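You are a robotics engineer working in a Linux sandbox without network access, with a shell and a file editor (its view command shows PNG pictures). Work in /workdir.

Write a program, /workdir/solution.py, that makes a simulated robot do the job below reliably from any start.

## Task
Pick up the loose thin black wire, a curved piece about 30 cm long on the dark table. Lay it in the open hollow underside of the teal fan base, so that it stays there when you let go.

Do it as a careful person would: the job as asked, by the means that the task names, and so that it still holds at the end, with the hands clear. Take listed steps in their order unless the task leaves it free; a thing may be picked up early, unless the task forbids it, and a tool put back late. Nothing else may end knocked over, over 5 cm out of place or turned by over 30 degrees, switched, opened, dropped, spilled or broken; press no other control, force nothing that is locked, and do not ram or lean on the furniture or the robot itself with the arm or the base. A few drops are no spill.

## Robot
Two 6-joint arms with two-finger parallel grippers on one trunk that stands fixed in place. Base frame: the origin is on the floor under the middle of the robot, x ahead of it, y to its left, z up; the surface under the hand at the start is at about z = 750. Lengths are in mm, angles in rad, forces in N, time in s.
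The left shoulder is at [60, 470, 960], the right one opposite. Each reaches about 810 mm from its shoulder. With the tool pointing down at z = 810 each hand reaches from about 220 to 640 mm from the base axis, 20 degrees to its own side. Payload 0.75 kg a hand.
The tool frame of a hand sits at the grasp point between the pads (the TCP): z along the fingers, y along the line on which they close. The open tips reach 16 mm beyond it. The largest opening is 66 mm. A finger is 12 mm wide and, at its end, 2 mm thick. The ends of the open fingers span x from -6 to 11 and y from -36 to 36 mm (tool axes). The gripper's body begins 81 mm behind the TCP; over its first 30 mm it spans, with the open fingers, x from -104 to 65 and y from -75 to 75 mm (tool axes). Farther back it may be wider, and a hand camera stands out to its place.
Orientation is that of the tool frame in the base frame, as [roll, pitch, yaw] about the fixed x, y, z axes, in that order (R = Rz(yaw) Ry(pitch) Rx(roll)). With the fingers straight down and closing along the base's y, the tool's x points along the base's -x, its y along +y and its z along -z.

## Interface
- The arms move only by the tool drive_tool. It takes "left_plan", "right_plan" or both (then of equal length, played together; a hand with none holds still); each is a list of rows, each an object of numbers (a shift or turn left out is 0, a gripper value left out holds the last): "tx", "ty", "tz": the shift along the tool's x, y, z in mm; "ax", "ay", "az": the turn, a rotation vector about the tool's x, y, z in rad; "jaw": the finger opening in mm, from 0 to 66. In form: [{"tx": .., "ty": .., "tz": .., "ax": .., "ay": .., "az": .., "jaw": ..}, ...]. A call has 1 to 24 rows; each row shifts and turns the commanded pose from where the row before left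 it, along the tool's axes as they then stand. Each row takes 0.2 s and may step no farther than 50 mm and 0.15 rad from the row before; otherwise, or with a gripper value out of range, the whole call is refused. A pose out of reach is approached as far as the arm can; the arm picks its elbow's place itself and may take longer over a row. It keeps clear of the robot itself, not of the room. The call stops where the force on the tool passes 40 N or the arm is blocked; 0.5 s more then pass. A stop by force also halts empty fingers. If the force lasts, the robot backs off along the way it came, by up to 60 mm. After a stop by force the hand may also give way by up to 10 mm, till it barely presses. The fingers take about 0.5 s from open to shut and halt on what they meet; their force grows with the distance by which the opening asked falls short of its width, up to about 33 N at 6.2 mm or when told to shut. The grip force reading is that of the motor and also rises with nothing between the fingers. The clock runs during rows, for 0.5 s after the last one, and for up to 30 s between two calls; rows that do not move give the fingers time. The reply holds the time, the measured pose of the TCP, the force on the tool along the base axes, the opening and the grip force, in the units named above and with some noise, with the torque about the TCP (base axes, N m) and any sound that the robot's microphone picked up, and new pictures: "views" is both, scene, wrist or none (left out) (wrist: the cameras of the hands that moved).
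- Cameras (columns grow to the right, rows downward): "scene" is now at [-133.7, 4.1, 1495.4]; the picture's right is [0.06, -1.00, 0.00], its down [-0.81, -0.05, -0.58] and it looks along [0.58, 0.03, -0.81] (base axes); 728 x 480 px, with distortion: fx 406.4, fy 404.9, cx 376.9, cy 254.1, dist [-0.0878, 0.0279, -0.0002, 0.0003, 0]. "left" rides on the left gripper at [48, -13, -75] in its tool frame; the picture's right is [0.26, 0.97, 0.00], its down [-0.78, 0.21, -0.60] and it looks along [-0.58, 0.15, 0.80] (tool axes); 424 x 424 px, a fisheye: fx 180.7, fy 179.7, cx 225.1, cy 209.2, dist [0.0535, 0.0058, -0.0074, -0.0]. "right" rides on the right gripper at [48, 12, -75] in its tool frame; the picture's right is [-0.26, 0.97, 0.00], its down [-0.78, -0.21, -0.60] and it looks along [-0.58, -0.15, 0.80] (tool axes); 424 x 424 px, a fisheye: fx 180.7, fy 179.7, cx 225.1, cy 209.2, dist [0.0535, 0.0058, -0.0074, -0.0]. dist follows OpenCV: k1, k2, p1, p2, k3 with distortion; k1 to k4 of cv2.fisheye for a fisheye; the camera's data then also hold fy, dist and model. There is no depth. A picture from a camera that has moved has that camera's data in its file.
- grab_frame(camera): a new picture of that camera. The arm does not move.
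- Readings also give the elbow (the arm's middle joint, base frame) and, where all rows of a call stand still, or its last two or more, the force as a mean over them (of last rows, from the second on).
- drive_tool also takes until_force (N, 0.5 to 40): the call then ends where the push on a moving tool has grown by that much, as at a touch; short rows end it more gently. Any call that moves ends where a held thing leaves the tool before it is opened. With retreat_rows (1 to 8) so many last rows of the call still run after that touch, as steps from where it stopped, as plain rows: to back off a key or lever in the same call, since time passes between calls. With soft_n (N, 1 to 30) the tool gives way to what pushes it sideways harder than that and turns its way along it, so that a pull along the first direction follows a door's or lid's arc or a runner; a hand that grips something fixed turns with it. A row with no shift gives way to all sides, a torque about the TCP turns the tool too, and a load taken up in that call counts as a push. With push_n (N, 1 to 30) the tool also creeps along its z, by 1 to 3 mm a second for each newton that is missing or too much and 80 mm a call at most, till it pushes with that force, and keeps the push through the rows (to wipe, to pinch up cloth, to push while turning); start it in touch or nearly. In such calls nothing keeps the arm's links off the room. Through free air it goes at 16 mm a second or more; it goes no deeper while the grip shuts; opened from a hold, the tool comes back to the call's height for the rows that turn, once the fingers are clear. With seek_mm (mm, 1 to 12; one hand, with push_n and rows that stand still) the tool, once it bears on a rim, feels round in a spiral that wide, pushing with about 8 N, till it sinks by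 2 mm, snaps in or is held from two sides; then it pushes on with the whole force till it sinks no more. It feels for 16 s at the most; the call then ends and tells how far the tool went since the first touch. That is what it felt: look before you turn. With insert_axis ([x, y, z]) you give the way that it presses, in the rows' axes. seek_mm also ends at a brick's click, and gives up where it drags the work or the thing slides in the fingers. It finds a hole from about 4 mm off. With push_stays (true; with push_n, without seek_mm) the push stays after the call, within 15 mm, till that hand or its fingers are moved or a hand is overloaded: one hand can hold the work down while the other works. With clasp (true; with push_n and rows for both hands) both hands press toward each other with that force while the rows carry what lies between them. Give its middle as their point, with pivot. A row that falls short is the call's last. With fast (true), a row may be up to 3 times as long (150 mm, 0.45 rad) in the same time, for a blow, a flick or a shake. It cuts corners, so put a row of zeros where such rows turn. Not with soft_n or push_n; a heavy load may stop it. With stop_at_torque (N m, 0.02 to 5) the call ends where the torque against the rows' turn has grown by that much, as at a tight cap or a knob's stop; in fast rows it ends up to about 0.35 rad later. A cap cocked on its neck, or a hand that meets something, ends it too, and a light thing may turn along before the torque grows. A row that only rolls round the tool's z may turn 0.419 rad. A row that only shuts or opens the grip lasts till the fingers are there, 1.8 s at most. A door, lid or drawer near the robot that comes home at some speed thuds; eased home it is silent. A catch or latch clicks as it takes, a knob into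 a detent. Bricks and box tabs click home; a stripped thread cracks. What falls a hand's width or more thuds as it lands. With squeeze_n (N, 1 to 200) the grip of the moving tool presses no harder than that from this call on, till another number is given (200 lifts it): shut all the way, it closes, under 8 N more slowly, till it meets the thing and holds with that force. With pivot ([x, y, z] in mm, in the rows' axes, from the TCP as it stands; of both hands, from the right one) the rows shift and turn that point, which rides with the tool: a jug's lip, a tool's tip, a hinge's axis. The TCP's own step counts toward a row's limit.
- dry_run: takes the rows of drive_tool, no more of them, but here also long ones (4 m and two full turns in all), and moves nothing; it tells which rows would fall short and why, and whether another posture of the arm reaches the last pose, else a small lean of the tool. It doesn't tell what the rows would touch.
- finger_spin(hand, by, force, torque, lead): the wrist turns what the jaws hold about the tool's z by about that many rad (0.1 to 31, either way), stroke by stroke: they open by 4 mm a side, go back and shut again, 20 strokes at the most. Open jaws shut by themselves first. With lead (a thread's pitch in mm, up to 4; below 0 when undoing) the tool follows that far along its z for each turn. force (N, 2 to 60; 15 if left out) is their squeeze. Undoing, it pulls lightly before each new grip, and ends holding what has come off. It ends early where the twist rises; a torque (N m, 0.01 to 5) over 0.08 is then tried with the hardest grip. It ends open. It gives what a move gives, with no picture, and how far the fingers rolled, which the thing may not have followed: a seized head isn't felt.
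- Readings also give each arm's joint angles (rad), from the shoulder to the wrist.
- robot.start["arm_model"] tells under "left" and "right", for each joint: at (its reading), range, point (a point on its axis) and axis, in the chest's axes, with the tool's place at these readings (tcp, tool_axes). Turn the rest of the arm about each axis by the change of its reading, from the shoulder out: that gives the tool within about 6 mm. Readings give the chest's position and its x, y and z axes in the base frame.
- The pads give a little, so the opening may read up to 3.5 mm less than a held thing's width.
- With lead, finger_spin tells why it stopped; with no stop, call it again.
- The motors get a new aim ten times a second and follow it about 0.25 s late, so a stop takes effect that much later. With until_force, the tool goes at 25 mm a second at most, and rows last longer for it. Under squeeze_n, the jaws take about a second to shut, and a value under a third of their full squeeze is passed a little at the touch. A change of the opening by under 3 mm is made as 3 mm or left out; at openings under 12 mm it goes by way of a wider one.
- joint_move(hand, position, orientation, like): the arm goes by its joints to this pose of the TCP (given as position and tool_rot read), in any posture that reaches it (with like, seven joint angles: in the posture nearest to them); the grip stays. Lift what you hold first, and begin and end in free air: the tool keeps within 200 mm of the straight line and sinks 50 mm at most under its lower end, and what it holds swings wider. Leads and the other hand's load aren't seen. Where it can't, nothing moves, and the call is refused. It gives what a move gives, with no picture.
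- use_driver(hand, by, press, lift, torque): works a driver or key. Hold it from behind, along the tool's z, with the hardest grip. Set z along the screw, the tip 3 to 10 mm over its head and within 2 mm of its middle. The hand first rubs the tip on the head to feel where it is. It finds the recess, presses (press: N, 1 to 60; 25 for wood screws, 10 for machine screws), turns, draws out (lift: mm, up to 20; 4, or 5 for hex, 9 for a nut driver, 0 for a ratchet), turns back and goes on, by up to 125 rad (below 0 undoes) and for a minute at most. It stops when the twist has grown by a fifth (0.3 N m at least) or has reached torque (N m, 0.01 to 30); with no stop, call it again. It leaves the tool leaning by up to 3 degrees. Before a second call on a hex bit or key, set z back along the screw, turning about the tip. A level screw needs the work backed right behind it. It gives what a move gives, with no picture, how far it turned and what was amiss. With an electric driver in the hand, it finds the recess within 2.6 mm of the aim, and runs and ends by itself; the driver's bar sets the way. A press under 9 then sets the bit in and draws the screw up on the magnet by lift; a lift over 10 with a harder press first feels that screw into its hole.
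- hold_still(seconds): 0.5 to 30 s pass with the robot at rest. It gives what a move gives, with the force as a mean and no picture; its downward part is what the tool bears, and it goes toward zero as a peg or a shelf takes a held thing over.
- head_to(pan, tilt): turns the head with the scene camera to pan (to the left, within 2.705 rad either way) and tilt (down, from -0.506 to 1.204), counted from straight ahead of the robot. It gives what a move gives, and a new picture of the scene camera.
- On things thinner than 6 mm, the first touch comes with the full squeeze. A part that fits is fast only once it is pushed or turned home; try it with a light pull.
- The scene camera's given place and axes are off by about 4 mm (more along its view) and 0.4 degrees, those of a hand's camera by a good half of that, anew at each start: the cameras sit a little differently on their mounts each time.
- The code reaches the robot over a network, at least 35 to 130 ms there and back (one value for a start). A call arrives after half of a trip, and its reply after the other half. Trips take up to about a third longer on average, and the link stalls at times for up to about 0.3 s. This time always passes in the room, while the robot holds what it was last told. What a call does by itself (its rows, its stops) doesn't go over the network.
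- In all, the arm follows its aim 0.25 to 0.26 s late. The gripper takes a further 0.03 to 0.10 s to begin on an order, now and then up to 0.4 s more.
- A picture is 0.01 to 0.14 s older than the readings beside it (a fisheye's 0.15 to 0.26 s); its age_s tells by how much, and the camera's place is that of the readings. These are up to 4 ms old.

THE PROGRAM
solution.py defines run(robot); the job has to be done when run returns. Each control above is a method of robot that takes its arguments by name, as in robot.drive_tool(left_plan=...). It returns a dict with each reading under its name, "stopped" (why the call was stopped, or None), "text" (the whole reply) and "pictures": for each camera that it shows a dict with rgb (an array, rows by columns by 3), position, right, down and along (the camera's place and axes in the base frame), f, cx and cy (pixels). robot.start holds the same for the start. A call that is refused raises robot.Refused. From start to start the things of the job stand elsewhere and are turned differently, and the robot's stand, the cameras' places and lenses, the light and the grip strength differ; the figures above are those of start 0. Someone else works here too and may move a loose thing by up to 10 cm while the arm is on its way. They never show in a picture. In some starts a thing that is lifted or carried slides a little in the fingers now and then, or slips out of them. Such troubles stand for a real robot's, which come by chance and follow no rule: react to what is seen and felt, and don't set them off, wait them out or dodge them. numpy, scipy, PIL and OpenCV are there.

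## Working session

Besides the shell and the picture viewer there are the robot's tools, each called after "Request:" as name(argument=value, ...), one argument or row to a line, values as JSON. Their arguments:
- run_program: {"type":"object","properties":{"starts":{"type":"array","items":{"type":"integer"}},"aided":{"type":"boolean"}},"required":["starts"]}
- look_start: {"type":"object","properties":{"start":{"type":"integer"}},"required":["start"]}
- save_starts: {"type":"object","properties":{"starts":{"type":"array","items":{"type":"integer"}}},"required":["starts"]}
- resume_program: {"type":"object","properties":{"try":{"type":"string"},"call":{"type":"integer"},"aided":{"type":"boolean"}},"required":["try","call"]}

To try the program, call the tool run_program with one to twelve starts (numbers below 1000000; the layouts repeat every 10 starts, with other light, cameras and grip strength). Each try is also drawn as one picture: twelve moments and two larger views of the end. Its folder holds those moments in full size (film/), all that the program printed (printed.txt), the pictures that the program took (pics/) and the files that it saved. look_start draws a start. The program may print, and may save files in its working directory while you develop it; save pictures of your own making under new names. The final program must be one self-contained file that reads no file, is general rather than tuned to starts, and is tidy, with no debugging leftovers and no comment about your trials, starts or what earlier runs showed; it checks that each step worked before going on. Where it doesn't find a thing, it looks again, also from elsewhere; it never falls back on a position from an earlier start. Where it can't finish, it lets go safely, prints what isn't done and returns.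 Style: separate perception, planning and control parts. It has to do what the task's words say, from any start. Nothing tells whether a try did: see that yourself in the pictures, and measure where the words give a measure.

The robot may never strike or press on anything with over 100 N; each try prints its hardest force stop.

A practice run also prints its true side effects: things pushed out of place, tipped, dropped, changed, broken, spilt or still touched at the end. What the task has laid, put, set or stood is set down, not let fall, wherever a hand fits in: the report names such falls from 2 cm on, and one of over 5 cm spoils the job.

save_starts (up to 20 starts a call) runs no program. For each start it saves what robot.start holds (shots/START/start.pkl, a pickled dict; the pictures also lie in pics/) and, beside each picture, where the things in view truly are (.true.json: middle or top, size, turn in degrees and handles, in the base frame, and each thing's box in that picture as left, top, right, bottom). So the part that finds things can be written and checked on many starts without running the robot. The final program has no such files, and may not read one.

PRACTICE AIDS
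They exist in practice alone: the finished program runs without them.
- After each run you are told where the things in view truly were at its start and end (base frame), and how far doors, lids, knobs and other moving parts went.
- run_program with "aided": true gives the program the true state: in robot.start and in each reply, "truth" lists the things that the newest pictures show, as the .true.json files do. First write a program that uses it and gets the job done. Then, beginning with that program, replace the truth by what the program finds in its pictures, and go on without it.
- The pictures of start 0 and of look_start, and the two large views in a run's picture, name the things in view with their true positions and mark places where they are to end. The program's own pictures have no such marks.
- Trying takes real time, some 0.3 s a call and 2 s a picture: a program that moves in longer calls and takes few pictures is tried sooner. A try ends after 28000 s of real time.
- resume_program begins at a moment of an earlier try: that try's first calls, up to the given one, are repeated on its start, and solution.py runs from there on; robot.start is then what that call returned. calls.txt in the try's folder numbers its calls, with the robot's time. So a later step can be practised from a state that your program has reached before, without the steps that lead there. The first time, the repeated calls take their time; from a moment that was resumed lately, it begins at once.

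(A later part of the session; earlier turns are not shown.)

```bash
cd /workdir; cat src/f_control.py src/g_job.py tmp/dev.py tmp/build.sh
```

```text
# ======================================================================================
# Control
# ======================================================================================

class Setback(Exception):
    """A step has failed. The job can be taken up again from the start."""


class NotDone(Exception):
    """The job cannot go on."""


class Rig:
    """The robot with its newest readings, and its cameras."""

    def __init__(self, robot):
        self.robot = robot
        self.readings = dict(robot.start)
        self.arms = {hand: Arm(self, hand) for hand in ("left", "right")}

    def call(self, control, **arguments):
        reply = getattr(self.robot, control)(**arguments)
        self.readings.update(reply)
        return reply

    def look(self, camera):
        """A new view, with the robot's own parts masked."""
        picture = self.call("grab_frame", camera=camera)["pictures"][camera]
        bodies = []
        for hand, arm in self.arms.items():
            bodies += arm.finger_corners() + (arm.own_corners() if hand == camera else arm.link_corners())
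        shoulder = self.arms["left"].kinematics.shoulder
        bodies += [grid([-300, shoulder[0] + PLATE_AHEAD], [y, y + 100], [shoulder[2] - PLATE_BELOW])
                   for y in range(-700, 700, 100)]
        return view_past(picture, bodies)

    def face(self, place):
        """Turn the head toward a place on the table."""
        x, y, z = np.array([*place[:2], TABLE_Z]) - self.robot.start["pictures"]["scene"]["position"]
        self.call("head_to", pan=float(np.arctan2(y, x)),
                  tilt=float(np.clip(np.arctan2(-z, np.hypot(x, y)), 0.3, 1.15)))


class Arm:
    """Moves one hand through poses."""

    def __init__(self, rig, hand):
        self.rig, self.hand = rig, hand
        self.kinematics = Kinematics(rig.readings, hand)
        tcp, axes = self.frame()
        own_view = view_past(rig.readings["pictures"][hand], self.finger_corners() + self.own_corners())
        self.eye = own_view.moved(tcp, -tcp, axes.T)

    def reading(self, name):
        return np.array(self.rig.readings[f"{self.hand}_{name}"], float)

    def frame(self):
        return self.reading("position"), Rotation.from_euler("xyz", self.reading("tool_rot")).as_matrix()

    def pose(self):
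        return self.kinematics.pose_of(*self.frame())

    def is_shut(self):
        return self.reading("width") < 8.0

    def finger_corners(self):
        tcp, axes = self.frame()
        return [tcp + corners @ axes.T for corners in finger_bodies(float(self.reading("width")))]

    def own_corners(self):
        """What of the hand, apart from the fingers, shows in its own camera."""
        tcp, axes = self.frame()
        return [tcp + grid([-110, 20], [y, y + 50], [-110, -62]) @ axes.T for y in (-75, -25, 25)]

    def link_corners(self):
        """The hand and the arm's links as other cameras see them."""
        tcp, axes = self.frame()
        cube = grid([-48, 48], [-48, 48], [-48, 48])
        shoulder, elbow = self.kinematics.shoulder, self.reading("elbow")
        wrist = tcp - self.kinematics.hand * axes[:, 2]
        return ([tcp + grid(*(box + [-8, 8])) @ axes.T for box, _ in HAND[3:]]
                + [np.vstack([cube + elbow, cube + wrist]), np.vstack([cube + elbow, cube + shoulder]),
                   shoulder + grid([-110, 110], [-110, 110], [-PLATE_BELOW, 30])])

    def drive(self, rows, **options):
        """Returns why the call was stopped, or None."""
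        return self.rig.call("drive_tool", **{f"{self.hand}_plan": rows}, **options)["stopped"]

    def rows_through(self, poses):
        tcps, axes = tool_frames(np.vstack([self.pose(), poses]))
        rows = []
        for k in range(len(poses)):
            shift = (tcps[k + 1] - tcps[k]) @ axes[k]
            spin = Rotation.from_matrix(axes[k].T @ axes[k + 1]).as_rotvec()
            rows.append(dict(zip(("tx", "ty", "tz", "ax", "ay", "az"), map(float, [*shift, *spin]))))
        return rows

    def can_pass(self, goals):
        """Whether the arm can go through these poses, clear of the robot's own body."""
        poses = between(np.vstack([self.pose(), goals[:-1]]), np.array(goals), 6).reshape(-1, 6)
        return "fall short" not in self.rig.robot.dry_run(**{f"{self.hand}_plan": self.rows_through(poses)})["text"]

    def move(self, goal, step=30.0, turn=0.11, within=25.0, jaw=None, stops=0):
        """Go straight to a pose. The soft joints fall short of a command, so the rest of the way
        is sent again. More than the given number of stops, or staying far off, is a setback."""
        for _ in range(5 + stops):
            here = self.pose()
            count = 1 + int(max(np.linalg.norm(goal[:3] - here[:3]) / step, np.linalg.norm(goal[3:] - here[3:]) / turn))
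            rows = self.rows_through(between(here, goal, count)[:24])
            if jaw is not None:
                rows[0]["jaw"], jaw = float(jaw), None
            stopped = self.drive(rows)
            if stopped:
                stops -= 1
                if stops < 0:
                    raise Setback(f"the {self.hand} arm was stopped ({stopped})")
            off = self.pose() - goal
            if np.linalg.norm(off[:3]) < within and np.linalg.norm(off[3:]) < 0.04 + within / 200.0:
                return
        if np.linalg.norm(off[:3]) > within + 20.0:
            raise Setback(f"the {self.hand} hand did not reach its goal")

    def at_height(self, height, pose=None):
        pose = np.array(self.pose() if pose is None else pose)
        pose[2] = TABLE_Z + height
        return pose

    def travel(self, goal, jaw=None):
        """Take the empty hand to a pose by way of a height that clears everything on the table."""
        height = max(TRAVEL_HEIGHT, goal[2] - TABLE_Z)
        if self.pose()[2] < TABLE_Z + TRAVEL_HEIGHT - 25.0:
            self.move(self.at_height(TRAVEL_HEIGHT), within=40.0, stops=2)
        self.move(self.at_height(height, goal), step=38.0, turn=0.13, within=40.0, jaw=jaw, stops=1)
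        if goal[2] < TABLE_Z + height:
            self.move(goal)

    def park(self):
        """Take the hand out of the head camera's view of the table."""
        shoulder = self.kinematics.shoulder
        rest = np.array([shoulder[0] + 300.0, 1.05 * shoulder[1], TABLE_Z + 310.0, 0.0, 0.0, 0.0])
        if np.linalg.norm(self.pose()[:3] - rest[:3]) > 70.0:
            self.travel(rest)

    def set_jaw(self, opening):
        for _ in range(3):
            self.drive([{"jaw": float(opening)}] + [{}] * 3)
            if self.reading("width") > opening - 5.0:
                return
        raise NotDone("the fingers do not open")

    def pinch_on_table(self):
        """Feel down to the table and shut the fingers while they rest on it."""
        for _ in range(4):
            before = self.pose()[2]
            touched = self.drive([{"tz": 3.0}] * 8, until_force=4.0)
            height = self.pose()[2]
            if touched and (height < TABLE_Z + 3.0 or before - height < 2.0):
                break
        else:
            raise Setback("the fingertips did not meet the table")
        self.drive([{"jaw": 0.0}] * 5, push_n=3.0)
        if not self.is_shut():
            self.drive([{"jaw": 0.0}] * 4)
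        if not self.is_shut():
            self.set_jaw(GRIP_OPENING)
            raise Setback("the fingers met something thicker than the wire")

    def shows_wire(self, view):
        tcp, axes = self.frame()
        return strand_at_pinch(view, tcp + axes @ [6.0, 0.0, TIP]) > 0.085


TRAVEL_HEIGHT = 260.0
GRIP_OPENING = 34.0
ATTEMPTS = 5
TABLE_PLACES = [(430.0, 100.0), (430.0, -250.0), (430.0, 420.0), (620.0, 0.0)]      # where the head looks
NEAR_PLACES = [(300.0, 200.0), (300.0, -50.0), (320.0, 420.0), (500.0, 330.0), (480.0, -80.0)]   # and a hand


class Job:
    """Finds, picks up and lays in the wire, and checks each of these steps."""

    def __init__(self, robot):
        self.rig = Rig(robot)
        self.clearance = Clearance()
        self.arm = self.base = self.best_curl = None
        self.grip = None            # how the wire was pinched, while the fingers may hold it
        self.way_out = []           # the poses by which the hand came into a narrow place

    def do(self):
        trouble = None
        for _ in range(ATTEMPTS):
            try:
                self.find_base()
                self.choose_arm()
                self.pick_up(self.find_wire())
                self.lay_in()
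                return
            except Setback as setback:
                trouble = setback
                print("SETBACK", setback)
                self.let_go()
        raise NotDone(trouble)

    # ---- Looking ---------------------------------------------------------------------

    def find_base(self):
        for arm in self.rig.arms.values():
            arm.park()
        for place in TABLE_PLACES:
            self.rig.face(place)
            self.base = find_base(self.rig.look("scene"))
            if self.base is not None:
                return
        raise NotDone("the fan base is not to be seen")

    def base_has_moved(self, view):
        """Whether a picture of the head camera speaks against the fan base's known pose."""
        if view.shows(self.base.place(base_contour(view, self.base)[0])).mean() < 0.5:
            return False
        seen, match = track_base(view, self.base)
        return match < 0.6 or np.abs(seen.place(RIM) - self.base.place(RIM)).max() > 15.0

    def choose_arm(self):
        """Take the arm on the fan base's side, or the other one if that cannot reach into it."""
        for arm in sorted(self.rig.arms.values(), key=lambda arm: -self.base.y * arm.kinematics.shoulder[1]):
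            plans = {curl: plan_lay(self.base, arm.kinematics, self.clearance, WIRE_LENGTH / 2.0, curl)
                     for curl in (1.0, -1.0)}
            self.best_curl = min(plans, key=lambda curl: plans[curl].cost)
            if plans[self.best_curl].is_safe():
                self.arm = arm
                return
        raise NotDone("no hand can reach into the fan base's hollow")

    def strands_in(self, camera, low, high, cell):
        view = self.rig.look(camera)
        for part in (TRAY, NECK):
            view.hide(self.base.place(part))
        wires = wires_on_table(view, low, high, cell)
        show(view, wires, self.base)
        return view, wires

    def find_wire(self):
        """Find the wire with the head camera, or else with the hand's, and trace it from near by."""
        for place in TABLE_PLACES:
            if place != TABLE_PLACES[0] or True:
                self.rig.face(place)
            course = likely_course(*self.strands_in("scene", (170.0, -700.0), (760.0, 700.0), 1.8))
            wire = None if course is None else self.trace(course)
            if wire is not None:
                return wire
            self.arm.park()
        for x, y in NEAR_PLACES:
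            wire = self.trace(grid(x + np.linspace(-70, 70, 5), y + np.linspace(-100, 100, 5), [TABLE_Z]))
            if wire is not None:
                return wire
        raise NotDone("the wire is not to be seen on the table")

    def trace(self, course):
        """Follow up a likely course with the hand's camera, till the whole wire is seen."""
        best, tried = None, []
        while course is not None and len(tried) < 4:
            tried.append(plan_survey(course, self.arm.eye, self.base, self.arm.kinematics, self.clearance, tried))
            self.arm.travel(tried[-1], jaw=66.0)
            middle = course.mean(0)
            view, wires = self.strands_in(self.arm.hand, middle - 280.0, middle + 280.0, 1.2)
            course = likely_course(view, wires)
            if course is not None and (best is None or length_of(wires[0].line) > length_of(best.line)):
                best = wires[0]
                if length_of(best.line) > 0.9 * WIRE_LENGTH:
                    break
        return best if best is not None and best.worth > 110.0 and best.contrast > 0.09 else None

    # ---- Picking up ------------------------------------------------------------------

    def choose_grip(self, wire):
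        grips = plan_grips(wire, self.base, self.arm.kinematics, self.clearance, self.best_curl)
        for grip in grips[:60:3]:
            deeper = grip.pose - [4.0, 0.0, 6.0, 0.0, 0.0, 0.0]
            if self.arm.can_pass([self.arm.at_height(TRAVEL_HEIGHT, grip.pose), backed_off(deeper, 110.0), deeper]):
                return grip
        raise NotDone("the hand finds no room to grip the wire")

    def pick_up(self, wire):
        arm = self.arm
        grip = self.choose_grip(wire)
        print("GRIP", np.round(grip.pose, 2), grip[1:], self.best_curl)
        above = backed_off(grip.pose, 150.0)
        arm.travel(above, jaw=GRIP_OPENING)
        if self.base_has_moved(self.rig.look("scene")):
            raise Setback("the fan base has been moved")
        self.way_out = [above]
        pose = grip.pose.copy()
        for distance, cell in ((60.0, 0.9), (20.0, 0.7)):
            arm.move(backed_off(pose, distance), step=15.0, within=6.0)
            shift = wire_shift(self.rig.look(arm.hand), wire, pose[:3], 85.0, cell)
            print("SHIFT", shift)
            if shift is None:
                raise Setback("the wire has been moved")
            wire = wire._replace(line=wire.line + shift)
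            pose[:3] += shift
        arm.move(backed_off(pose, 12.0), step=8.0, within=5.0)
        self.grip = grip._replace(pose=pose)
        arm.pinch_on_table()
        arm.move(backed_off(pose, 70.0), step=10.0)
        self.way_out = []
        arm.move(arm.at_height(grip.hang + 140.0), step=25.0)
        view = self.rig.look("scene")
        if wire_shift(view, wire, wire.line.mean(0), 200.0, 1.8) is not None:
            self.grip = None
            raise Setback("the fingers missed the wire")
        if self.base_has_moved(view):
            self.base = find_base(view)
            if self.base is None:
                raise Setback("the fan base has been moved")

    # ---- Laying in -------------------------------------------------------------------

    def lay_in(self):
        arm, kinematics = self.arm, self.arm.kinematics
        plan = plan_lay(self.base, kinematics, self.clearance, self.grip.hang, self.grip.curl)
        print("PLAN", np.round(self.base, 2), np.round(plan[1:], 1))
        if not plan.is_safe():
            raise Setback("the hand cannot reach into the hollow")
        for pose in plan_carry(arm.pose(), plan.poses[0], self.grip.hang, self.base, kinematics, self.clearance):
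            arm.move(pose, step=22.0, turn=0.09, stops=1)
        arm.move(self.sighted(plan.poses[1:2])[0], step=12.0, turn=0.05, within=10.0)
        way = self.sighted(np.vstack([plan.poses[:2], *between(plan.poses[1:-1], plan.poses[2:], 3)]))
        self.way_out = way[:2]
        for pose in way[2:]:
            arm.move(pose, step=6.0, turn=0.03, within=9.0)
            self.way_out.append(pose)
        self.rig.look(arm.hand)
        arm.set_jaw(16.0)
        self.grip = None
        self.rig.look(arm.hand)
        self.way_out.pop()
        del self.way_out[0]
        self.withdraw()
        arm.set_jaw(66.0)
        self.rig.look(arm.hand)
        arm.move(way[0], stops=2)
        arm.park()
        self.rig.look("scene")

    def sighted(self, poses):
        """Check from the hand that it holds the wire over the fan base, and correct these poses
        for how it truly stands there."""
        view = self.rig.look(self.arm.hand)
        tip = self.arm.pose()[:3]
        offset = hand_offset(view, self.base, tip)
        print("OFFSET", offset and (np.round(offset[0], 1), np.round(Rotation.from_matrix(offset[1]).as_rotvec(degrees=True), 1)), self.arm.shows_wire(view))
        show(view.moved(tip, *offset) if offset else view, [], self.base)
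        if not self.arm.shows_wire(view):
            raise Setback("the wire is not in the fingers")
        if offset is None:
            raise Setback("the fan base is not where it was seen")
        shift, turn = offset
        all_axes = turn.T @ tool_frames(poses)[1]
        return [self.arm.kinematics.pose_of(pose[:3] - shift - TIP * axes[:, 2], axes)
                for pose, axes in zip(poses, all_axes)]

    # ---- Getting clear ---------------------------------------------------------------

    def withdraw(self):
        """Leave a narrow place by the way in."""
        while self.way_out:
            self.arm.move(self.way_out[-1], step=8.0, turn=0.04, within=12.0, stops=3)
            self.way_out.pop()

    def let_go(self):
        """Get clear, and put back on the table what the fingers may still hold."""
        arm = self.arm
        self.withdraw()
        if self.grip is not None:
            grip, self.grip = self.grip, None
            above = arm.at_height(grip.hang + 150.0, grip.pose)
            arm.move(arm.at_height(grip.hang + 150.0), stops=2)
            arm.move(above, step=22.0, stops=2)
            arm.move(backed_off(grip.pose, 18.0), step=12.0, within=8.0, stops=1)
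            arm.set_jaw(GRIP_OPENING)


def run(robot):
    job = Job(robot)
    try:
        job.do()
    except (NotDone, Setback, robot.Refused) as reason:
        print(f"Not done: the wire does not lie in the fan base, because {reason}.")



# ---- DEV hooks
import sys as _sys
_n=[0];_T={};_print=print;_log=open('log.txt','w',buffering=1)
def print(*a):
    _print(*a,file=_log)
    if str(a[0]).startswith(('Not done','SETBACK')): _print(*a)
def show(view,wires,base,extra=None):
    im=(255*(view.rgb/255)**.7).astype(np.uint8);im[view.clear==0]=(im[view.clear==0]*[.6,.6,1]).astype(np.uint8)
    for k,w in enumerate(wires[:4]): cv2.polylines(im,[(view.project(w.line)+[3,3]).astype(np.int32)],False,(255,0,0) if k==0 else (255,255,0),1)
    if base is not None:
        for a in view.project(base.place(base_contour(view,base)[0])): cv2.circle(im,tuple(np.clip(a,-999,999).astype(int)),1,(255,0,255),-1)
    _n[0]+=1;cv2.imwrite(f'dbg{_n[0]:02d}.png',im[...,::-1])
    if wires: print('WIRES',_n[0],[f"{length_of(w.line):.0f}/{w.worth:.0f}/{w.contrast:.2f}" for w in wires[:4]])
_call=Rig.call
def _logged(self,control,**a):
    r=_call(self,control,**a)
    for t in (self.robot.start.get('truth') or [])+(r.get('truth') or []):
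        if t['name']=='fan base': _T['b']=t
    if control=='drive_tool':
        h='left' if 'left_plan' in a else 'right'
        print(f"  t={r['time_s']:.1f} {h[0]} n={len(a[h+'_plan'])} {np.round(self.arms[h].pose(),2).tolist()} F={r[h+'_ft_force']} w={r[h+'_width']} g={r[h+'_grip_force']}",('STOP '+r['stopped']) if r['stopped'] else '',[l for l in r['text'].split('\n') if 'sound' in l or 'heard' in l or 'short' in l] or '')
    if control=='grab_frame':
        _T['k']=_T.get('k',0)+1
        import pickle
        pickle.dump(({k:v for k,v in self.readings.items() if k not in('pictures','text')},r['pictures'],r.get('truth')),open(f"look{_T['k']:02d}.pkl",'wb'))
        for t in r.get('truth') or []:
            if t['name']=='black wire' and 'b' in _T:
                b=_T['b'];Q=Rotation.from_euler('z',b['yaw'],degrees=True).as_matrix();f=lambda P:np.round((np.array(P)-[*b['centre'][:2],750])@Q).astype(int).tolist()
                print('TRUE look',_T['k'],a['camera'],t['centre'],'local',f(t['centre']),f(t['corners']),t['top_z']-750,'base',b['centre'],b['yaw'])
    return r
Rig.call=_logged
cd /workdir; cat src/[a-g]_*.py > solution.py; [ "$1" = final ] || cat tmp/dev.py >> solution.py; python3 -m py_compile solution.py
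```

```bash
cd /workdir; cat runs/012_start19/log.txt | cut -c1-260; cat runs/012_start19/printed.txt | tail -30
```

```text
TRUE look 1 scene [250.0, 283.0, 751.0] local [-261, 104, 1] [[-190, 238, 1], [-190, 238, 1], [-300, 28, 1], [-223, 8, 1]] 2.0 base [516.0, 193.0, 785.0] 3.0
TRUE look 2 scene [250.0, 283.0, 751.0] local [-261, 104, 1] [[-190, 238, 1], [-190, 238, 1], [-300, 28, 1], [-223, 8, 1]] 2.0 base [516.0, 193.0, 785.0] 3.0
WIRES 1 ['172/172/0.12', '78/78/0.11', '141/16/0.16', '26/26/0.06']
  t=9.8 l n=6 [316.19, 304.08, 1015.8, -0.01, 0.0, -0.25] F=[0.1, 1.7, 6.3] w=66.0 g=0.1  
  t=11.3 l n=5 [316.45, 301.95, 889.4, -0.0, -0.0, -0.26] F=[1.1, 0.5, 5.6] w=66.0 g=0.2  
TRUE look 3 left [250.0, 283.0, 751.0] local [-261, 104, 1] [[-190, 238, 1], [-190, 238, 1], [-300, 28, 1], [-223, 8, 1]] 2.0 base [516.0, 193.0, 785.0] 3.0
WIRES 2 ['321/279/0.13', '18/18/0.04', '26/3/0.19', '14/0/0.07']
GRIP [254.64 321.03 750.     0.     0.     0.85] (np.float64(197.9049241932332), np.float64(-1.0)) -1.0
  t=13.5 l n=5 [313.48, 302.84, 994.91, 0.03, -0.02, -0.27] F=[1.6, -0.9, -6.7] w=66.0 g=0.2  
  t=15.9 l n=9 [257.9, 318.49, 1016.2, -0.01, 0.01, 0.85] F=[9.3, -6.3, 2.5] w=34.0 g=0.0  
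  t=17.3 l n=4 [253.0, 321.34, 907.3, -0.02, 0.02, 0.86] F=[-1.4, -0.2, 5.7] w=34.0 g=0.0  
TRUE look 4 scene [250.0, 283.0, 751.0] local [-261, 104, 1] [[-190, 238, 1], [-190, 238, 1], [-300, 28, 1], [-223, 8, 1]] 2.0 base [516.0, 193.0, 785.0] 3.0
  t=19.4 l n=7 [257.0, 320.04, 810.2, -0.0, -0.0, 0.85] F=[1.8, 0.1, 7.2] w=34.0 g=0.1  
TRUE look 5 left [250.0, 283.0, 751.0] local [-261, 104, 1] [[-190, 238, 1], [-190, 238, 1], [-300, 28, 1], [-223, 8, 1]] 2.0 base [516.0, 193.0, 785.0] 3.0
SHIFT [-0.53067592 -0.30115628  0.        ]
  t=20.8 l n=3 [253.53, 320.92, 769.4, -0.0, -0.0, 0.85] F=[3.4, -1.1, 6.7] w=34.0 g=0.1  
TRUE look 6 left [250.0, 283.0, 751.0] local [-261, 104, 1] [[-190, 238, 1], [-190, 238, 1], [-300, 28, 1], [-223, 8, 1]] 2.0 base [516.0, 193.0, 785.0] 3.0
SHIFT [-0.93296534  0.78992488  0.        ]
  t=21.8 l n=1 [252.93, 321.52, 761.7, -0.0, -0.0, 0.85] F=[1.7, -0.4, 7.6] w=34.0 g=0.1  
  t=23.6 l n=8 [252.53, 321.95, 750.2, -0.0, -0.0, 0.86] F=[-0.5, 0.4, 0.8] w=33.7 g=0.0 STOP stopped in row 6 (left hand): the force on the tool changed by as much as was asked; the commanded pose now lies on the row's line, as far along as the tool got 
  t=26.6 l n=5 [254.24, 321.15, 750.0, -0.01, 0.0, 0.85] F=[-2.1, 0.5, 10.9] w=0.0 g=23.7  
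  t=28.8 l n=8 [247.48, 324.96, 812.11, 0.03, -0.02, 0.86] F=[0.1, -0.3, -11.8] w=0.0 g=23.8  
  t=31.8 l n=12 [246.01, 325.21, 1087.9, 0.02, -0.01, 0.85] F=[-0.1, 0.1, -7.3] w=0.0 g=24.0  
TRUE look 7 scene [238.0, 322.0, 1011.0] local [-271, 143, 261] [[-237, 180, 237], [-241, 178, 245], [-287, 138, 225], [-266, 101, 151]] 341.0 base [516.0, 193.0, 785.0] 3.0
PLAN [5.2329e+02 2.0503e+02 4.0000e-02] [23.   0.  41.2]
  t=37.9 l n=16 [582.32, 394.35, 1103.65, -0.4, 0.26, 0.25] F=[-17.4, 0.7, -8.1] w=0.0 g=23.7  
  t=40.2 l n=9 [579.38, 209.87, 1093.92, -0.57, 0.36, -0.02] F=[-9.8, 4.6, -5.2] w=0.0 g=23.4  
TRUE look 8 left [583.0, 205.0, 1012.0] local [68, 8, 262] [[113, 12, 245], [85, 21, 320], [39, -41, 157], [39, -41, 157]] 345.0 base [516.0, 193.0, 785.0] 3.0
OFFSET (array([-1.8, 15.7,  1.4]), array([-4.5,  3. ,  4.2])) True
  t=42.7 l n=8 [580.7, 190.27, 1007.53, -0.41, 0.26, -0.14] F=[-18.7, 10.6, -6.3] w=0.0 g=23.9  
TRUE look 9 left [581.0, 193.0, 925.0] local [65, -3, 175] [[103, -6, 154], [95, -2, 176], [36, -38, 65], [36, -38, 65]] 259.0 base [516.0, 193.0, 785.0] 3.0
OFFSET (array([ 5.8, 15.7, -1.8]), array([-4. ,  3.3,  5.4])) True
  t=44.7 l n=6 [578.34, 198.79, 981.41, -0.36, 0.25, -0.18] F=[0.6, -1.6, 5.2] w=0.0 g=24.0  
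  t=46.5 l n=6 [581.06, 211.32, 947.92, -0.3, 0.23, -0.19] F=[-8.3, 3.8, 0.4] w=0.0 g=23.7  
  t=48.1 l n=5 [582.65, 221.31, 918.62, -0.24, 0.22, -0.2] F=[-20.2, 8.1, -3.0] w=0.0 g=23.6  
  t=50.0 l n=6 [593.83, 224.59, 888.15, -0.26, 0.11, -0.16] F=[-18.5, 9.9, -0.3] w=0.0 g=24.2  
  t=51.8 l n=6 [604.68, 224.88, 854.64, -0.28, 0.01, -0.09] F=[-18.2, 10.4, 1.0] w=0.0 g=23.3  
  t=53.6 l n=6 [615.0, 222.89, 822.47, -0.32, -0.09, -0.04] F=[-21.5, 12.6, 0.6] w=0.0 g=24.0  
TRUE look 10 left [604.0, 230.0, 792.0] local [90, 32, 42] [[69, -53, 39], [121, 70, 35], [58, 66, 62], [69, -53, 39]] 71.0 base [516.0, 193.0, 785.0] 3.0
  t=55.3 l n=4 [615.46, 222.6, 822.46, -0.32, -0.1, -0.03] F=[-15.2, 8.1, 2.5] w=15.8 g=0.1  
TRUE look 11 left [601.0, 227.0, 791.0] local [87, 30, 41] [[77, -43, 30], [108, 69, 31], [53, 55, 60], [68, -53, 38]] 70.0 base [516.0, 193.0, 785.0] 3.0
  t=57.0 l n=5 [600.51, 224.4, 832.14, -0.26, -0.01, -0.1] F=[23.4, -12.4, -4.7] w=15.8 g=0.1  
  t=58.4 l n=3 [601.88, 224.89, 851.51, -0.28, 0.01, -0.09] F=[15.0, -8.4, -6.0] w=15.8 g=0.0  
  t=60.0 l n=5 [594.88, 222.46, 891.14, -0.28, 0.12, -0.15] F=[21.7, -12.0, -2.5] w=15.8 g=0.1  
  t=61.4 l n=4 [586.71, 220.49, 922.99, -0.26, 0.22, -0.2] F=[20.9, -10.9, -0.8] w=15.8 g=0.1  
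  t=62.8 l n=4 [579.48, 214.41, 949.86, -0.29, 0.23, -0.2] F=[22.9, -9.3, 1.4] w=15.8 g=0.0  
  t=64.2 l n=4 [577.0, 201.41, 977.15, -0.35, 0.25, -0.17] F=[22.2, -10.1, 4.1] w=15.8 g=0.1  
  t=65.5 l n=4 [571.69, 191.85, 1002.67, -0.4, 0.26, -0.16] F=[17.4, -7.9, 1.7] w=15.8 g=0.1  
  t=67.1 l n=4 [571.42, 191.75, 1003.38, -0.4, 0.26, -0.16] F=[10.1, -4.7, -2.3] w=66.0 g=0.0  
TRUE look 12 left [563.0, 165.0, 931.0] local [45, -30, 181] [[73, -66, 176], [63, -22, 210], [28, -21, 210], [39, -66, 74]] 260.0 base [516.0, 193.0, 785.0] 3.0
  t=68.6 l n=4 [570.12, 191.86, 1094.68, -0.58, 0.35, -0.15] F=[3.4, -1.3, -5.0] w=66.0 g=0.1  
  t=71.2 l n=10 [363.99, 490.17, 1062.82, -0.04, 0.04, -0.0] F=[13.8, 0.1, 4.4] w=66.0 g=0.0  
TRUE look 13 scene [458.0, 325.0, 754.0] local [-51, 135, 4] [[8, 132, 13], [-70, 173, 1], [-100, 135, 10], [-45, 99, 1]] 13.0 base [516.0, 193.0, 785.0] 3.0
```

View /workdir/runs/012_start19/film.png

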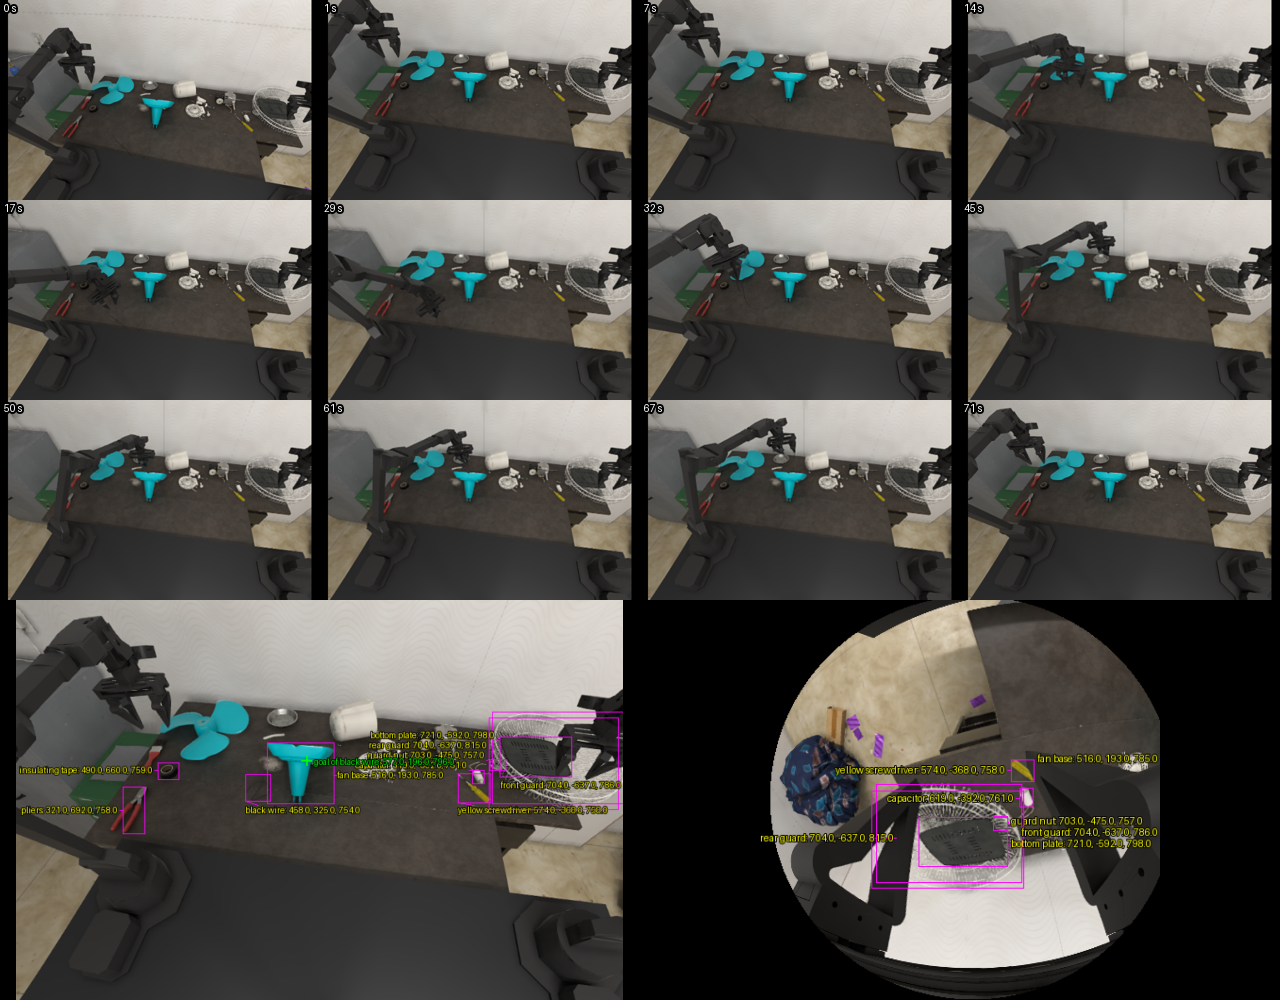

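```bash
cd /workdir/tmp; cat mont.py; python3 mont.py m.png 2 1.8 ../runs/012_start19/pics/032_left.png ../runs/012_start19/pics/041_left.png ../runs/012_start19/pics/044_left.png ../runs/012_start19/pics/055_left.png; ls ../runs/012_start19/pics | grep png
```

```text
import sys,cv2,numpy as np
# usage: mont.py out cols scale files...  (file[:x0,y0,x1,y1])
out,cols,sc=sys.argv[1],int(sys.argv[2]),float(sys.argv[3])
ims=[]
for f in sys.argv[4:]:
    p,_,b=f.partition(':');im=cv2.imread(p)
    if b: x0,y0,x1,y1=map(int,b.split(','));im=im[y0:y1,x0:x1]
    im=(255*(im/255.)**0.7).astype(np.uint8)
    im=cv2.resize(im,None,fx=sc,fy=sc,interpolation=cv2.INTER_CUBIC if sc>1 else cv2.INTER_AREA)
    cv2.putText(im,p.split('/')[-1][:-4],(3,14),0,0.5,(0,255,255),1);ims.append(im)
h=max(i.shape[0] for i in ims);w=max(i.shape[1] for i in ims)
rows=-(-len(ims)//cols);M=np.zeros((rows*h,cols*w,3),np.uint8)
for k,i in enumerate(ims): M[k//cols*h:k//cols*h+i.shape[0],k%cols*w:k%cols*w+i.shape[1]]=i
cv2.imwrite(out,M)
000_left.png
000_right.png
000_scene.png
001_scene.png
002_scene.png
003_scene.png
004_scene.png
007_left.png
014_scene.png
016_left.png
018_left.png
026_scene.png
030_left.png
032_left.png
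041_left.png
044_left.png
055_left.png
058_scene.png
```

View /workdir/tmp/m.png

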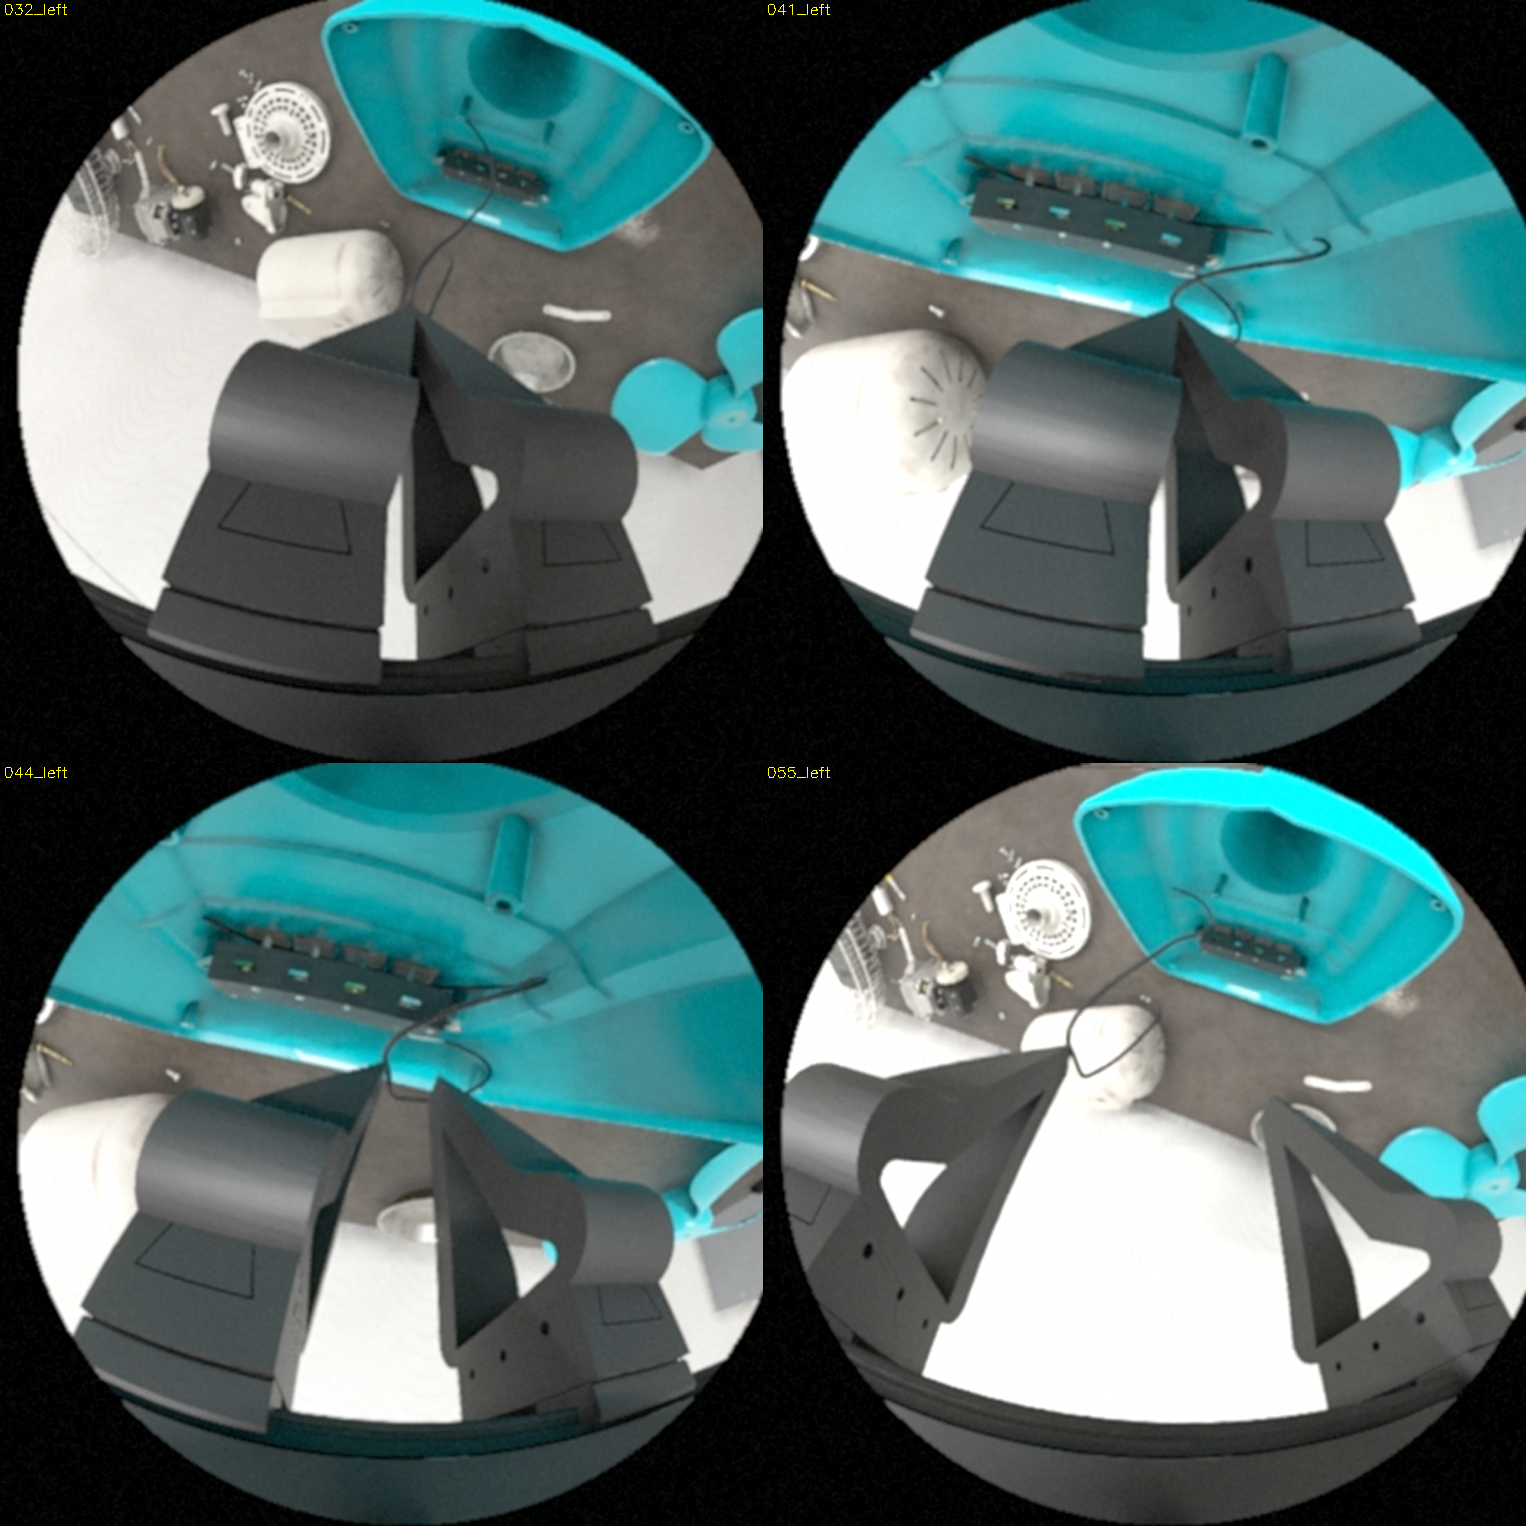

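```bash
cd /workdir; for s in 10 11 12 14 16 17 18; do echo "== $s"; grep -E "SETBACK|GRIP|PLAN|OFFSET|STOP|sound" runs/012_start$s/log.txt | cut -c1-170; grep TRUE runs/012_start$s/log.txt | tail -6 | sed 's/base.*//' | cut -c1-200; done
```

```text
== 10
GRIP [2.3903e+02 2.5608e+02 7.5000e+02 1.1000e-01 1.6000e-01 9.6000e-01] (np.float64(201.09939490007503), np.float64(-1.0)) -1.0
  t=22.0 l n=8 [240.49, 256.35, 751.21, 0.11, 0.16, 0.96] F=[-0.4, 0.6, 3.2] w=33.4 g=0.0 STOP stopped in row 6 (left hand): the force on the tool changed by as much as w
PLAN [562.11 152.27   6.15] [ 20.    0.  191.7]
OFFSET (array([-2.2,  0.7, -2. ]), array([ 0.7, -0.1, -0.3])) True
OFFSET (array([-3.4, -0.1,  0.9]), array([ 1. , -1. , -0.2])) True
TRUE look 8 left [631.0, 137.0, 999.0] local [70, -5, 249] [[75, 8, 227], [60, -2, 330], [68, -30, 149], [68, -30, 149]] 333.0 
TRUE look 9 left [621.0, 135.0, 922.0] local [61, -9, 172] [[63, 1, 156], [55, -3, 254], [55, -50, 78], [55, -50, 78]] 256.0 
TRUE look 10 left [683.0, 164.0, 783.0] local [119, 28, 33] [[121, 58, 35], [114, 64, 36], [107, -57, 23], [107, -57, 23]] 90.0 
TRUE look 11 left [682.0, 166.0, 783.0] local [117, 30, 33] [[118, 60, 33], [110, 65, 33], [104, -57, 23], [104, -57, 23]] 92.0 
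TRUE look 12 left [662.0, 170.0, 774.0] local [97, 31, 24] [[114, -24, 6], [104, 62, 22], [46, 44, 61], [92, -53, 17]] 61.0 
TRUE look 13 scene [662.0, 170.0, 774.0] local [97, 31, 24] [[114, -24, 6], [104, 62, 22], [46, 44, 61], [92, -53, 17]] 61.0 
== 11
GRIP [277.05 192.98 750.     0.     0.     0.96] (np.float64(171.61822487981118), np.float64(-1.0)) -1.0
  t=31.0 l n=8 [279.83, 190.08, 750.8, -0.0, 0.0, 0.95] F=[-3.1, 4.7, -0.5] w=34.0 g=0.1 STOP stopped in row 6 (left hand): the force on the tool changed by as much as wa
PLAN [530.31 102.89   3.01] [32.   0.   4.7]
OFFSET (array([-9.9, -3.1, -0.6]), array([-2.6, -0.5, -0.3])) True
OFFSET (array([-8.8, -5.1, -0.3]), array([-2.7, -0.9, -0.5])) True
TRUE look 8 left [481.0, 105.0, 1000.0] local [54, 6, 250] [[39, 12, 260], [65, -31, 185], [65, -31, 185], [62, 13, 244]] 328.0 
TRUE look 9 left [491.0, 108.0, 904.0] local [44, 1, 154] [[30, 7, 163], [53, -36, 87], [53, -36, 87], [53, 8, 150]] 232.0 
TRUE look 10 left [446.0, 71.0, 794.0] local [84, 44, 44] [[83, -31, 31], [83, -31, 31], [105, 79, 58], [68, 76, 61]] 71.0 
TRUE look 11 left [442.0, 74.0, 790.0] local [88, 42, 40] [[83, -31, 31], [83, -31, 31], [109, 78, 42], [77, 72, 57]] 70.0 
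TRUE look 12 left [432.0, 77.0, 782.0] local [98, 40, 32] [[89, -32, 26], [89, -32, 26], [115, 79, 28], [97, 76, 40]] 54.0 
TRUE look 13 scene [432.0, 77.0, 782.0] local [98, 40, 32] [[89, -32, 26], [89, -32, 26], [115, 79, 28], [97, 76, 40]] 54.0 
== 12
GRIP [280.12 221.39 750.     0.     0.     0.97] (np.float64(171.7718261052514), np.float64(-1.0)) -1.0
  t=30.8 l n=8 [276.01, 224.47, 749.6, -0.01, 0.0, 0.97] F=[-1.1, 2.5, 0.2] w=34.0 g=0.0 STOP stopped in row 6 (left hand): the force on the tool changed by as much as wa
PLAN [485.96 191.32   3.19] [32.   0.   1.2]
OFFSET (array([  7. ,   8.2, -10.2]), array([ 0.9,  1.3, -1. ])) True
OFFSET (array([ 9.4,  9.2, -9.6]), array([ 0.9,  1.5, -1.8])) True
TRUE look 9 left [441.0, 191.0, 999.0] local [33, -5, 249] [[23, -38, 190], [23, -38, 190], [53, -2, 239], [9, 6, 267]] 323.0 
TRUE look 10 left [436.0, 184.0, 916.0] local [38, 1, 166] [[31, -32, 108], [31, -32, 108], [58, 5, 154], [15, 12, 184]] 241.0 
TRUE look 11 left [393.0, 144.0, 791.0] local [84, 38, 41] [[79, -38, 29], [79, -38, 29], [116, 71, 38], [58, 62, 52]] 81.0 
TRUE look 12 left [393.0, 146.0, 792.0] local [84, 36, 42] [[79, -38, 30], [79, -38, 30], [114, 70, 37], [61, 62, 55]] 82.0 
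TRUE look 13 left [379.0, 154.0, 778.0] local [97, 27, 28] [[99, 70, 36], [84, -39, 30], [84, -39, 30], [113, 74, 25]] 51.0 
TRUE look 14 scene [379.0, 154.0, 778.0] local [97, 27, 28] [[99, 70, 36], [84, -39, 30], [84, -39, 30], [113, 74, 25]] 51.0 
== 14
GRIP [2.4209e+02 2.4412e+02 7.5000e+02 1.1000e-01 1.6000e-01 9.6000e-01] (np.float64(194.92293974022718), np.float64(-1.0)) -1.0
  t=26.0 l n=8 [237.06, 251.28, 751.4, 0.12, 0.15, 0.96] F=[1.9, -3.3, -8.4] w=34.0 g=0.1 STOP stopped in row 4 (left hand): the force on the tool changed by as much as w
SETBACK the fingers missed the wire
GRIP [252.95 258.66 750.     0.     0.     0.98] (np.float64(203.80066426238446), np.float64(-1.0)) -1.0
  t=59.4 l n=8 [244.09, 263.07, 750.2, 0.0, 0.0, 0.99] F=[-1.7, 2.9, 2.2] w=33.6 g=0.1 STOP stopped in row 6 (left hand): the force on the tool changed by as much as was 
PLAN [547.28 151.5    6.09] [ 17.9   0.  154.1]
OFFSET (array([-2.7, 10.2, -5.7]), array([0.6, 2. , 0.6])) True
OFFSET (array([-1.3, 10.1, -3.1]), array([0.7, 1.9, 0.8])) True
TRUE look 15 left [615.0, 138.0, 993.0] local [71, 7, 243] [[81, -42, 143], [83, 14, 288], [57, 13, 314], [81, -42, 143]] 329.0 
TRUE look 16 left [609.0, 134.0, 925.0] local [66, 2, 175] [[77, -31, 69], [58, 12, 146], [54, 1, 248], [77, -31, 69]] 260.0 
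TRUE look 17 left [649.0, 166.0, 792.0] local [99, 41, 42] [[103, 81, 59], [90, 77, 44], [89, -42, 25], [89, -42, 25]] 79.0 
TRUE look 18 left [652.0, 167.0, 791.0] local [102, 42, 41] [[122, 63, 52], [99, 84, 49], [90, -43, 24], [90, -43, 24]] 79.0 
TRUE look 19 left [664.0, 160.0, 774.0] local [115, 38, 24] [[169, 33, 31], [118, 74, 26], [78, 24, 29], [109, -30, 8]] 38.0 
TRUE look 20 scene [664.0, 160.0, 774.0] local [115, 38, 24] [[169, 33, 31], [118, 74, 26], [78, 24, 29], [109, -30, 8]] 38.0 
== 16
GRIP [255.38 214.37 750.    -0.    -0.     0.98] (np.float64(194.95492818560567), np.float64(-1.0)) -1.0
  t=30.9 l n=8 [252.93, 217.11, 749.2, 0.0, -0.0, 0.97] F=[-1.4, 1.7, -0.8] w=34.0 g=0.6 STOP stopped in row 6 (left hand): the force on the tool changed by as much as wa
PLAN [479.8  140.92   6.18] [23.   0.  41.4]
OFFSET (array([-0.7,  9.1,  1.2]), array([-2.1,  0.6,  1.3])) True
OFFSET (array([4.2, 6.7, 0.1]), array([-2.4,  1.1,  1.7])) True
TRUE look 8 left [539.0, 132.0, 1018.0] local [63, 2, 268] [[98, -5, 243], [81, 8, 321], [48, 6, 335], [48, -44, 163]] 351.0 
TRUE look 9 left [539.0, 123.0, 921.0] local [64, -7, 171] [[93, -13, 142], [54, 3, 163], [51, -4, 238], [46, -48, 68]] 254.0 
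TRUE look 10 left [568.0, 165.0, 793.0] local [88, 38, 43] [[73, -45, 35], [116, 75, 39], [54, 67, 65], [73, -45, 35]] 74.0 
TRUE look 11 left [563.0, 162.0, 792.0] local [83, 34, 42] [[72, -46, 35], [107, 71, 37], [47, 60, 61], [72, -46, 35]] 70.0 
TRUE look 12 left [556.0, 159.0, 787.0] local [77, 31, 37] [[80, -35, 28], [97, 62, 28], [43, 62, 59], [72, -46, 34]] 62.0 
TRUE look 13 scene [556.0, 159.0, 787.0] local [77, 31, 37] [[80, -35, 28], [97, 62, 28], [43, 62, 59], [72, -46, 34]] 62.0 
== 17
GRIP [261.83 280.96 750.     0.     0.    -2.13] (np.float64(291.46172431110693), np.float64(1.0)) 1.0
  t=31.3 l n=8 [274.62, 273.13, 751.7, -0.0, 0.0, -2.13] F=[-3.1, 1.6, -1.2] w=33.7 g=0.0 STOP stopped in row 6 (left hand): the force on the tool changed by as much as w
PLAN [427.12  42.06   1.44] [32.   0.  11.7]
OFFSET (array([  1.7,  -1.5, -10.1]), array([ 1.4, -2.7, -0.7])) True
OFFSET (array([ 1. , -3.1, -9.4]), array([ 1.2, -3.5, -0.7])) True
TRUE look 8 left [437.0, 82.0, 1086.0] local [37, -5, 336] [[34, -16, 277], [49, -3, 438], [54, 29, 198], [0, -4, 403]] 447.0 
TRUE look 9 left [432.0, 86.0, 996.0] local [40, 1, 246] [[40, -10, 187], [50, 1, 348], [54, 37, 108], [6, 1, 308]] 356.0 
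TRUE look 10 left [453.0, 121.0, 793.0] local [77, -16, 43] [[73, -46, 33], [108, -22, 5], [103, 35, 9], [50, 8, 59]] 75.0 
TRUE look 11 left [452.0, 130.0, 782.0] local [86, -14, 32] [[94, -46, 15], [102, 35, 9], [74, 16, 43], [72, -42, 35]] 55.0 
TRUE look 12 left [452.0, 130.0, 782.0] local [86, -14, 32] [[94, -46, 15], [102, 35, 9], [74, 16, 43], [72, -42, 35]] 55.0 
TRUE look 13 scene [452.0, 130.0, 782.0] local [86, -14, 32] [[94, -46, 15], [102, 35, 9], [74, 16, 43], [72, -42, 35]] 55.0 
== 18
GRIP [253.47 316.16 750.     0.     0.     0.96] (np.float64(201.7343635352484), np.float64(-1.0)) -1.0
  t=25.6 l n=8 [253.99, 314.89, 749.4, 0.0, -0.01, 0.96] F=[-0.9, -0.1, 1.1] w=33.4 g=0.1 STOP stopped in row 6 (left hand): the force on the tool changed by as much as w
PLAN [483.87 183.35   4.74] [31.2  0.   8.4]
OFFSET (array([11.9,  2.7, -7.8]), array([-2.2,  2.7,  2.4])) True
OFFSET (array([13.6,  3.2, -6.8]), array([-2. ,  2.1,  2.9])) True
TRUE look 8 left [487.0, 122.0, 1019.0] local [58, 13, 269] [[80, 15, 257], [24, -12, 163], [24, -12, 163], [85, 12, 240]] 352.0 
TRUE look 9 left [472.0, 130.0, 923.0] local [50, -2, 173] [[68, 3, 164], [14, -35, 71], [14, -35, 71], [75, 0, 141]] 257.0 
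TRUE look 10 left [498.0, 147.0, 787.0] local [33, 24, 37] [[73, 60, 55], [-22, 20, 16], [-10, -52, 12], [113, 19, 1]] 78.0 
TRUE look 11 left [497.0, 146.0, 788.0] local [34, 23, 38] [[73, 55, 58], [-17, 19, 10], [-16, -53, 13], [113, 19, 1]] 87.0 
TRUE look 12 left [497.0, 146.0, 788.0] local [34, 23, 38] [[73, 55, 58], [-17, 19, 10], [-16, -53, 13], [113, 19, 1]] 87.0 
TRUE look 13 scene [497.0, 146.0, 788.0] local [34, 23, 38] [[73, 55, 58], [-17, 19, 10], [-16, -53, 13], [113, 19, 1]] 87.0 
```

```bash
cd /workdir/tmp; f=""; for s in 10 11 12 14; do for p in $(ls ../runs/012_start$s/pics/*_left.png | tail -3); do f="$f $p:40,0,424,300"; done; done; python3 mont.py m.png 3 1.4 $f;  f=""; for s in 16 17 18; do for p in $(ls ../runs/012_start$s/pics/*_left.png | tail -3); do f="$f $p:40,0,424,300"; done; done; python3 mont.py m2.png 3 1.4 $f
```

```text
(no output)
```

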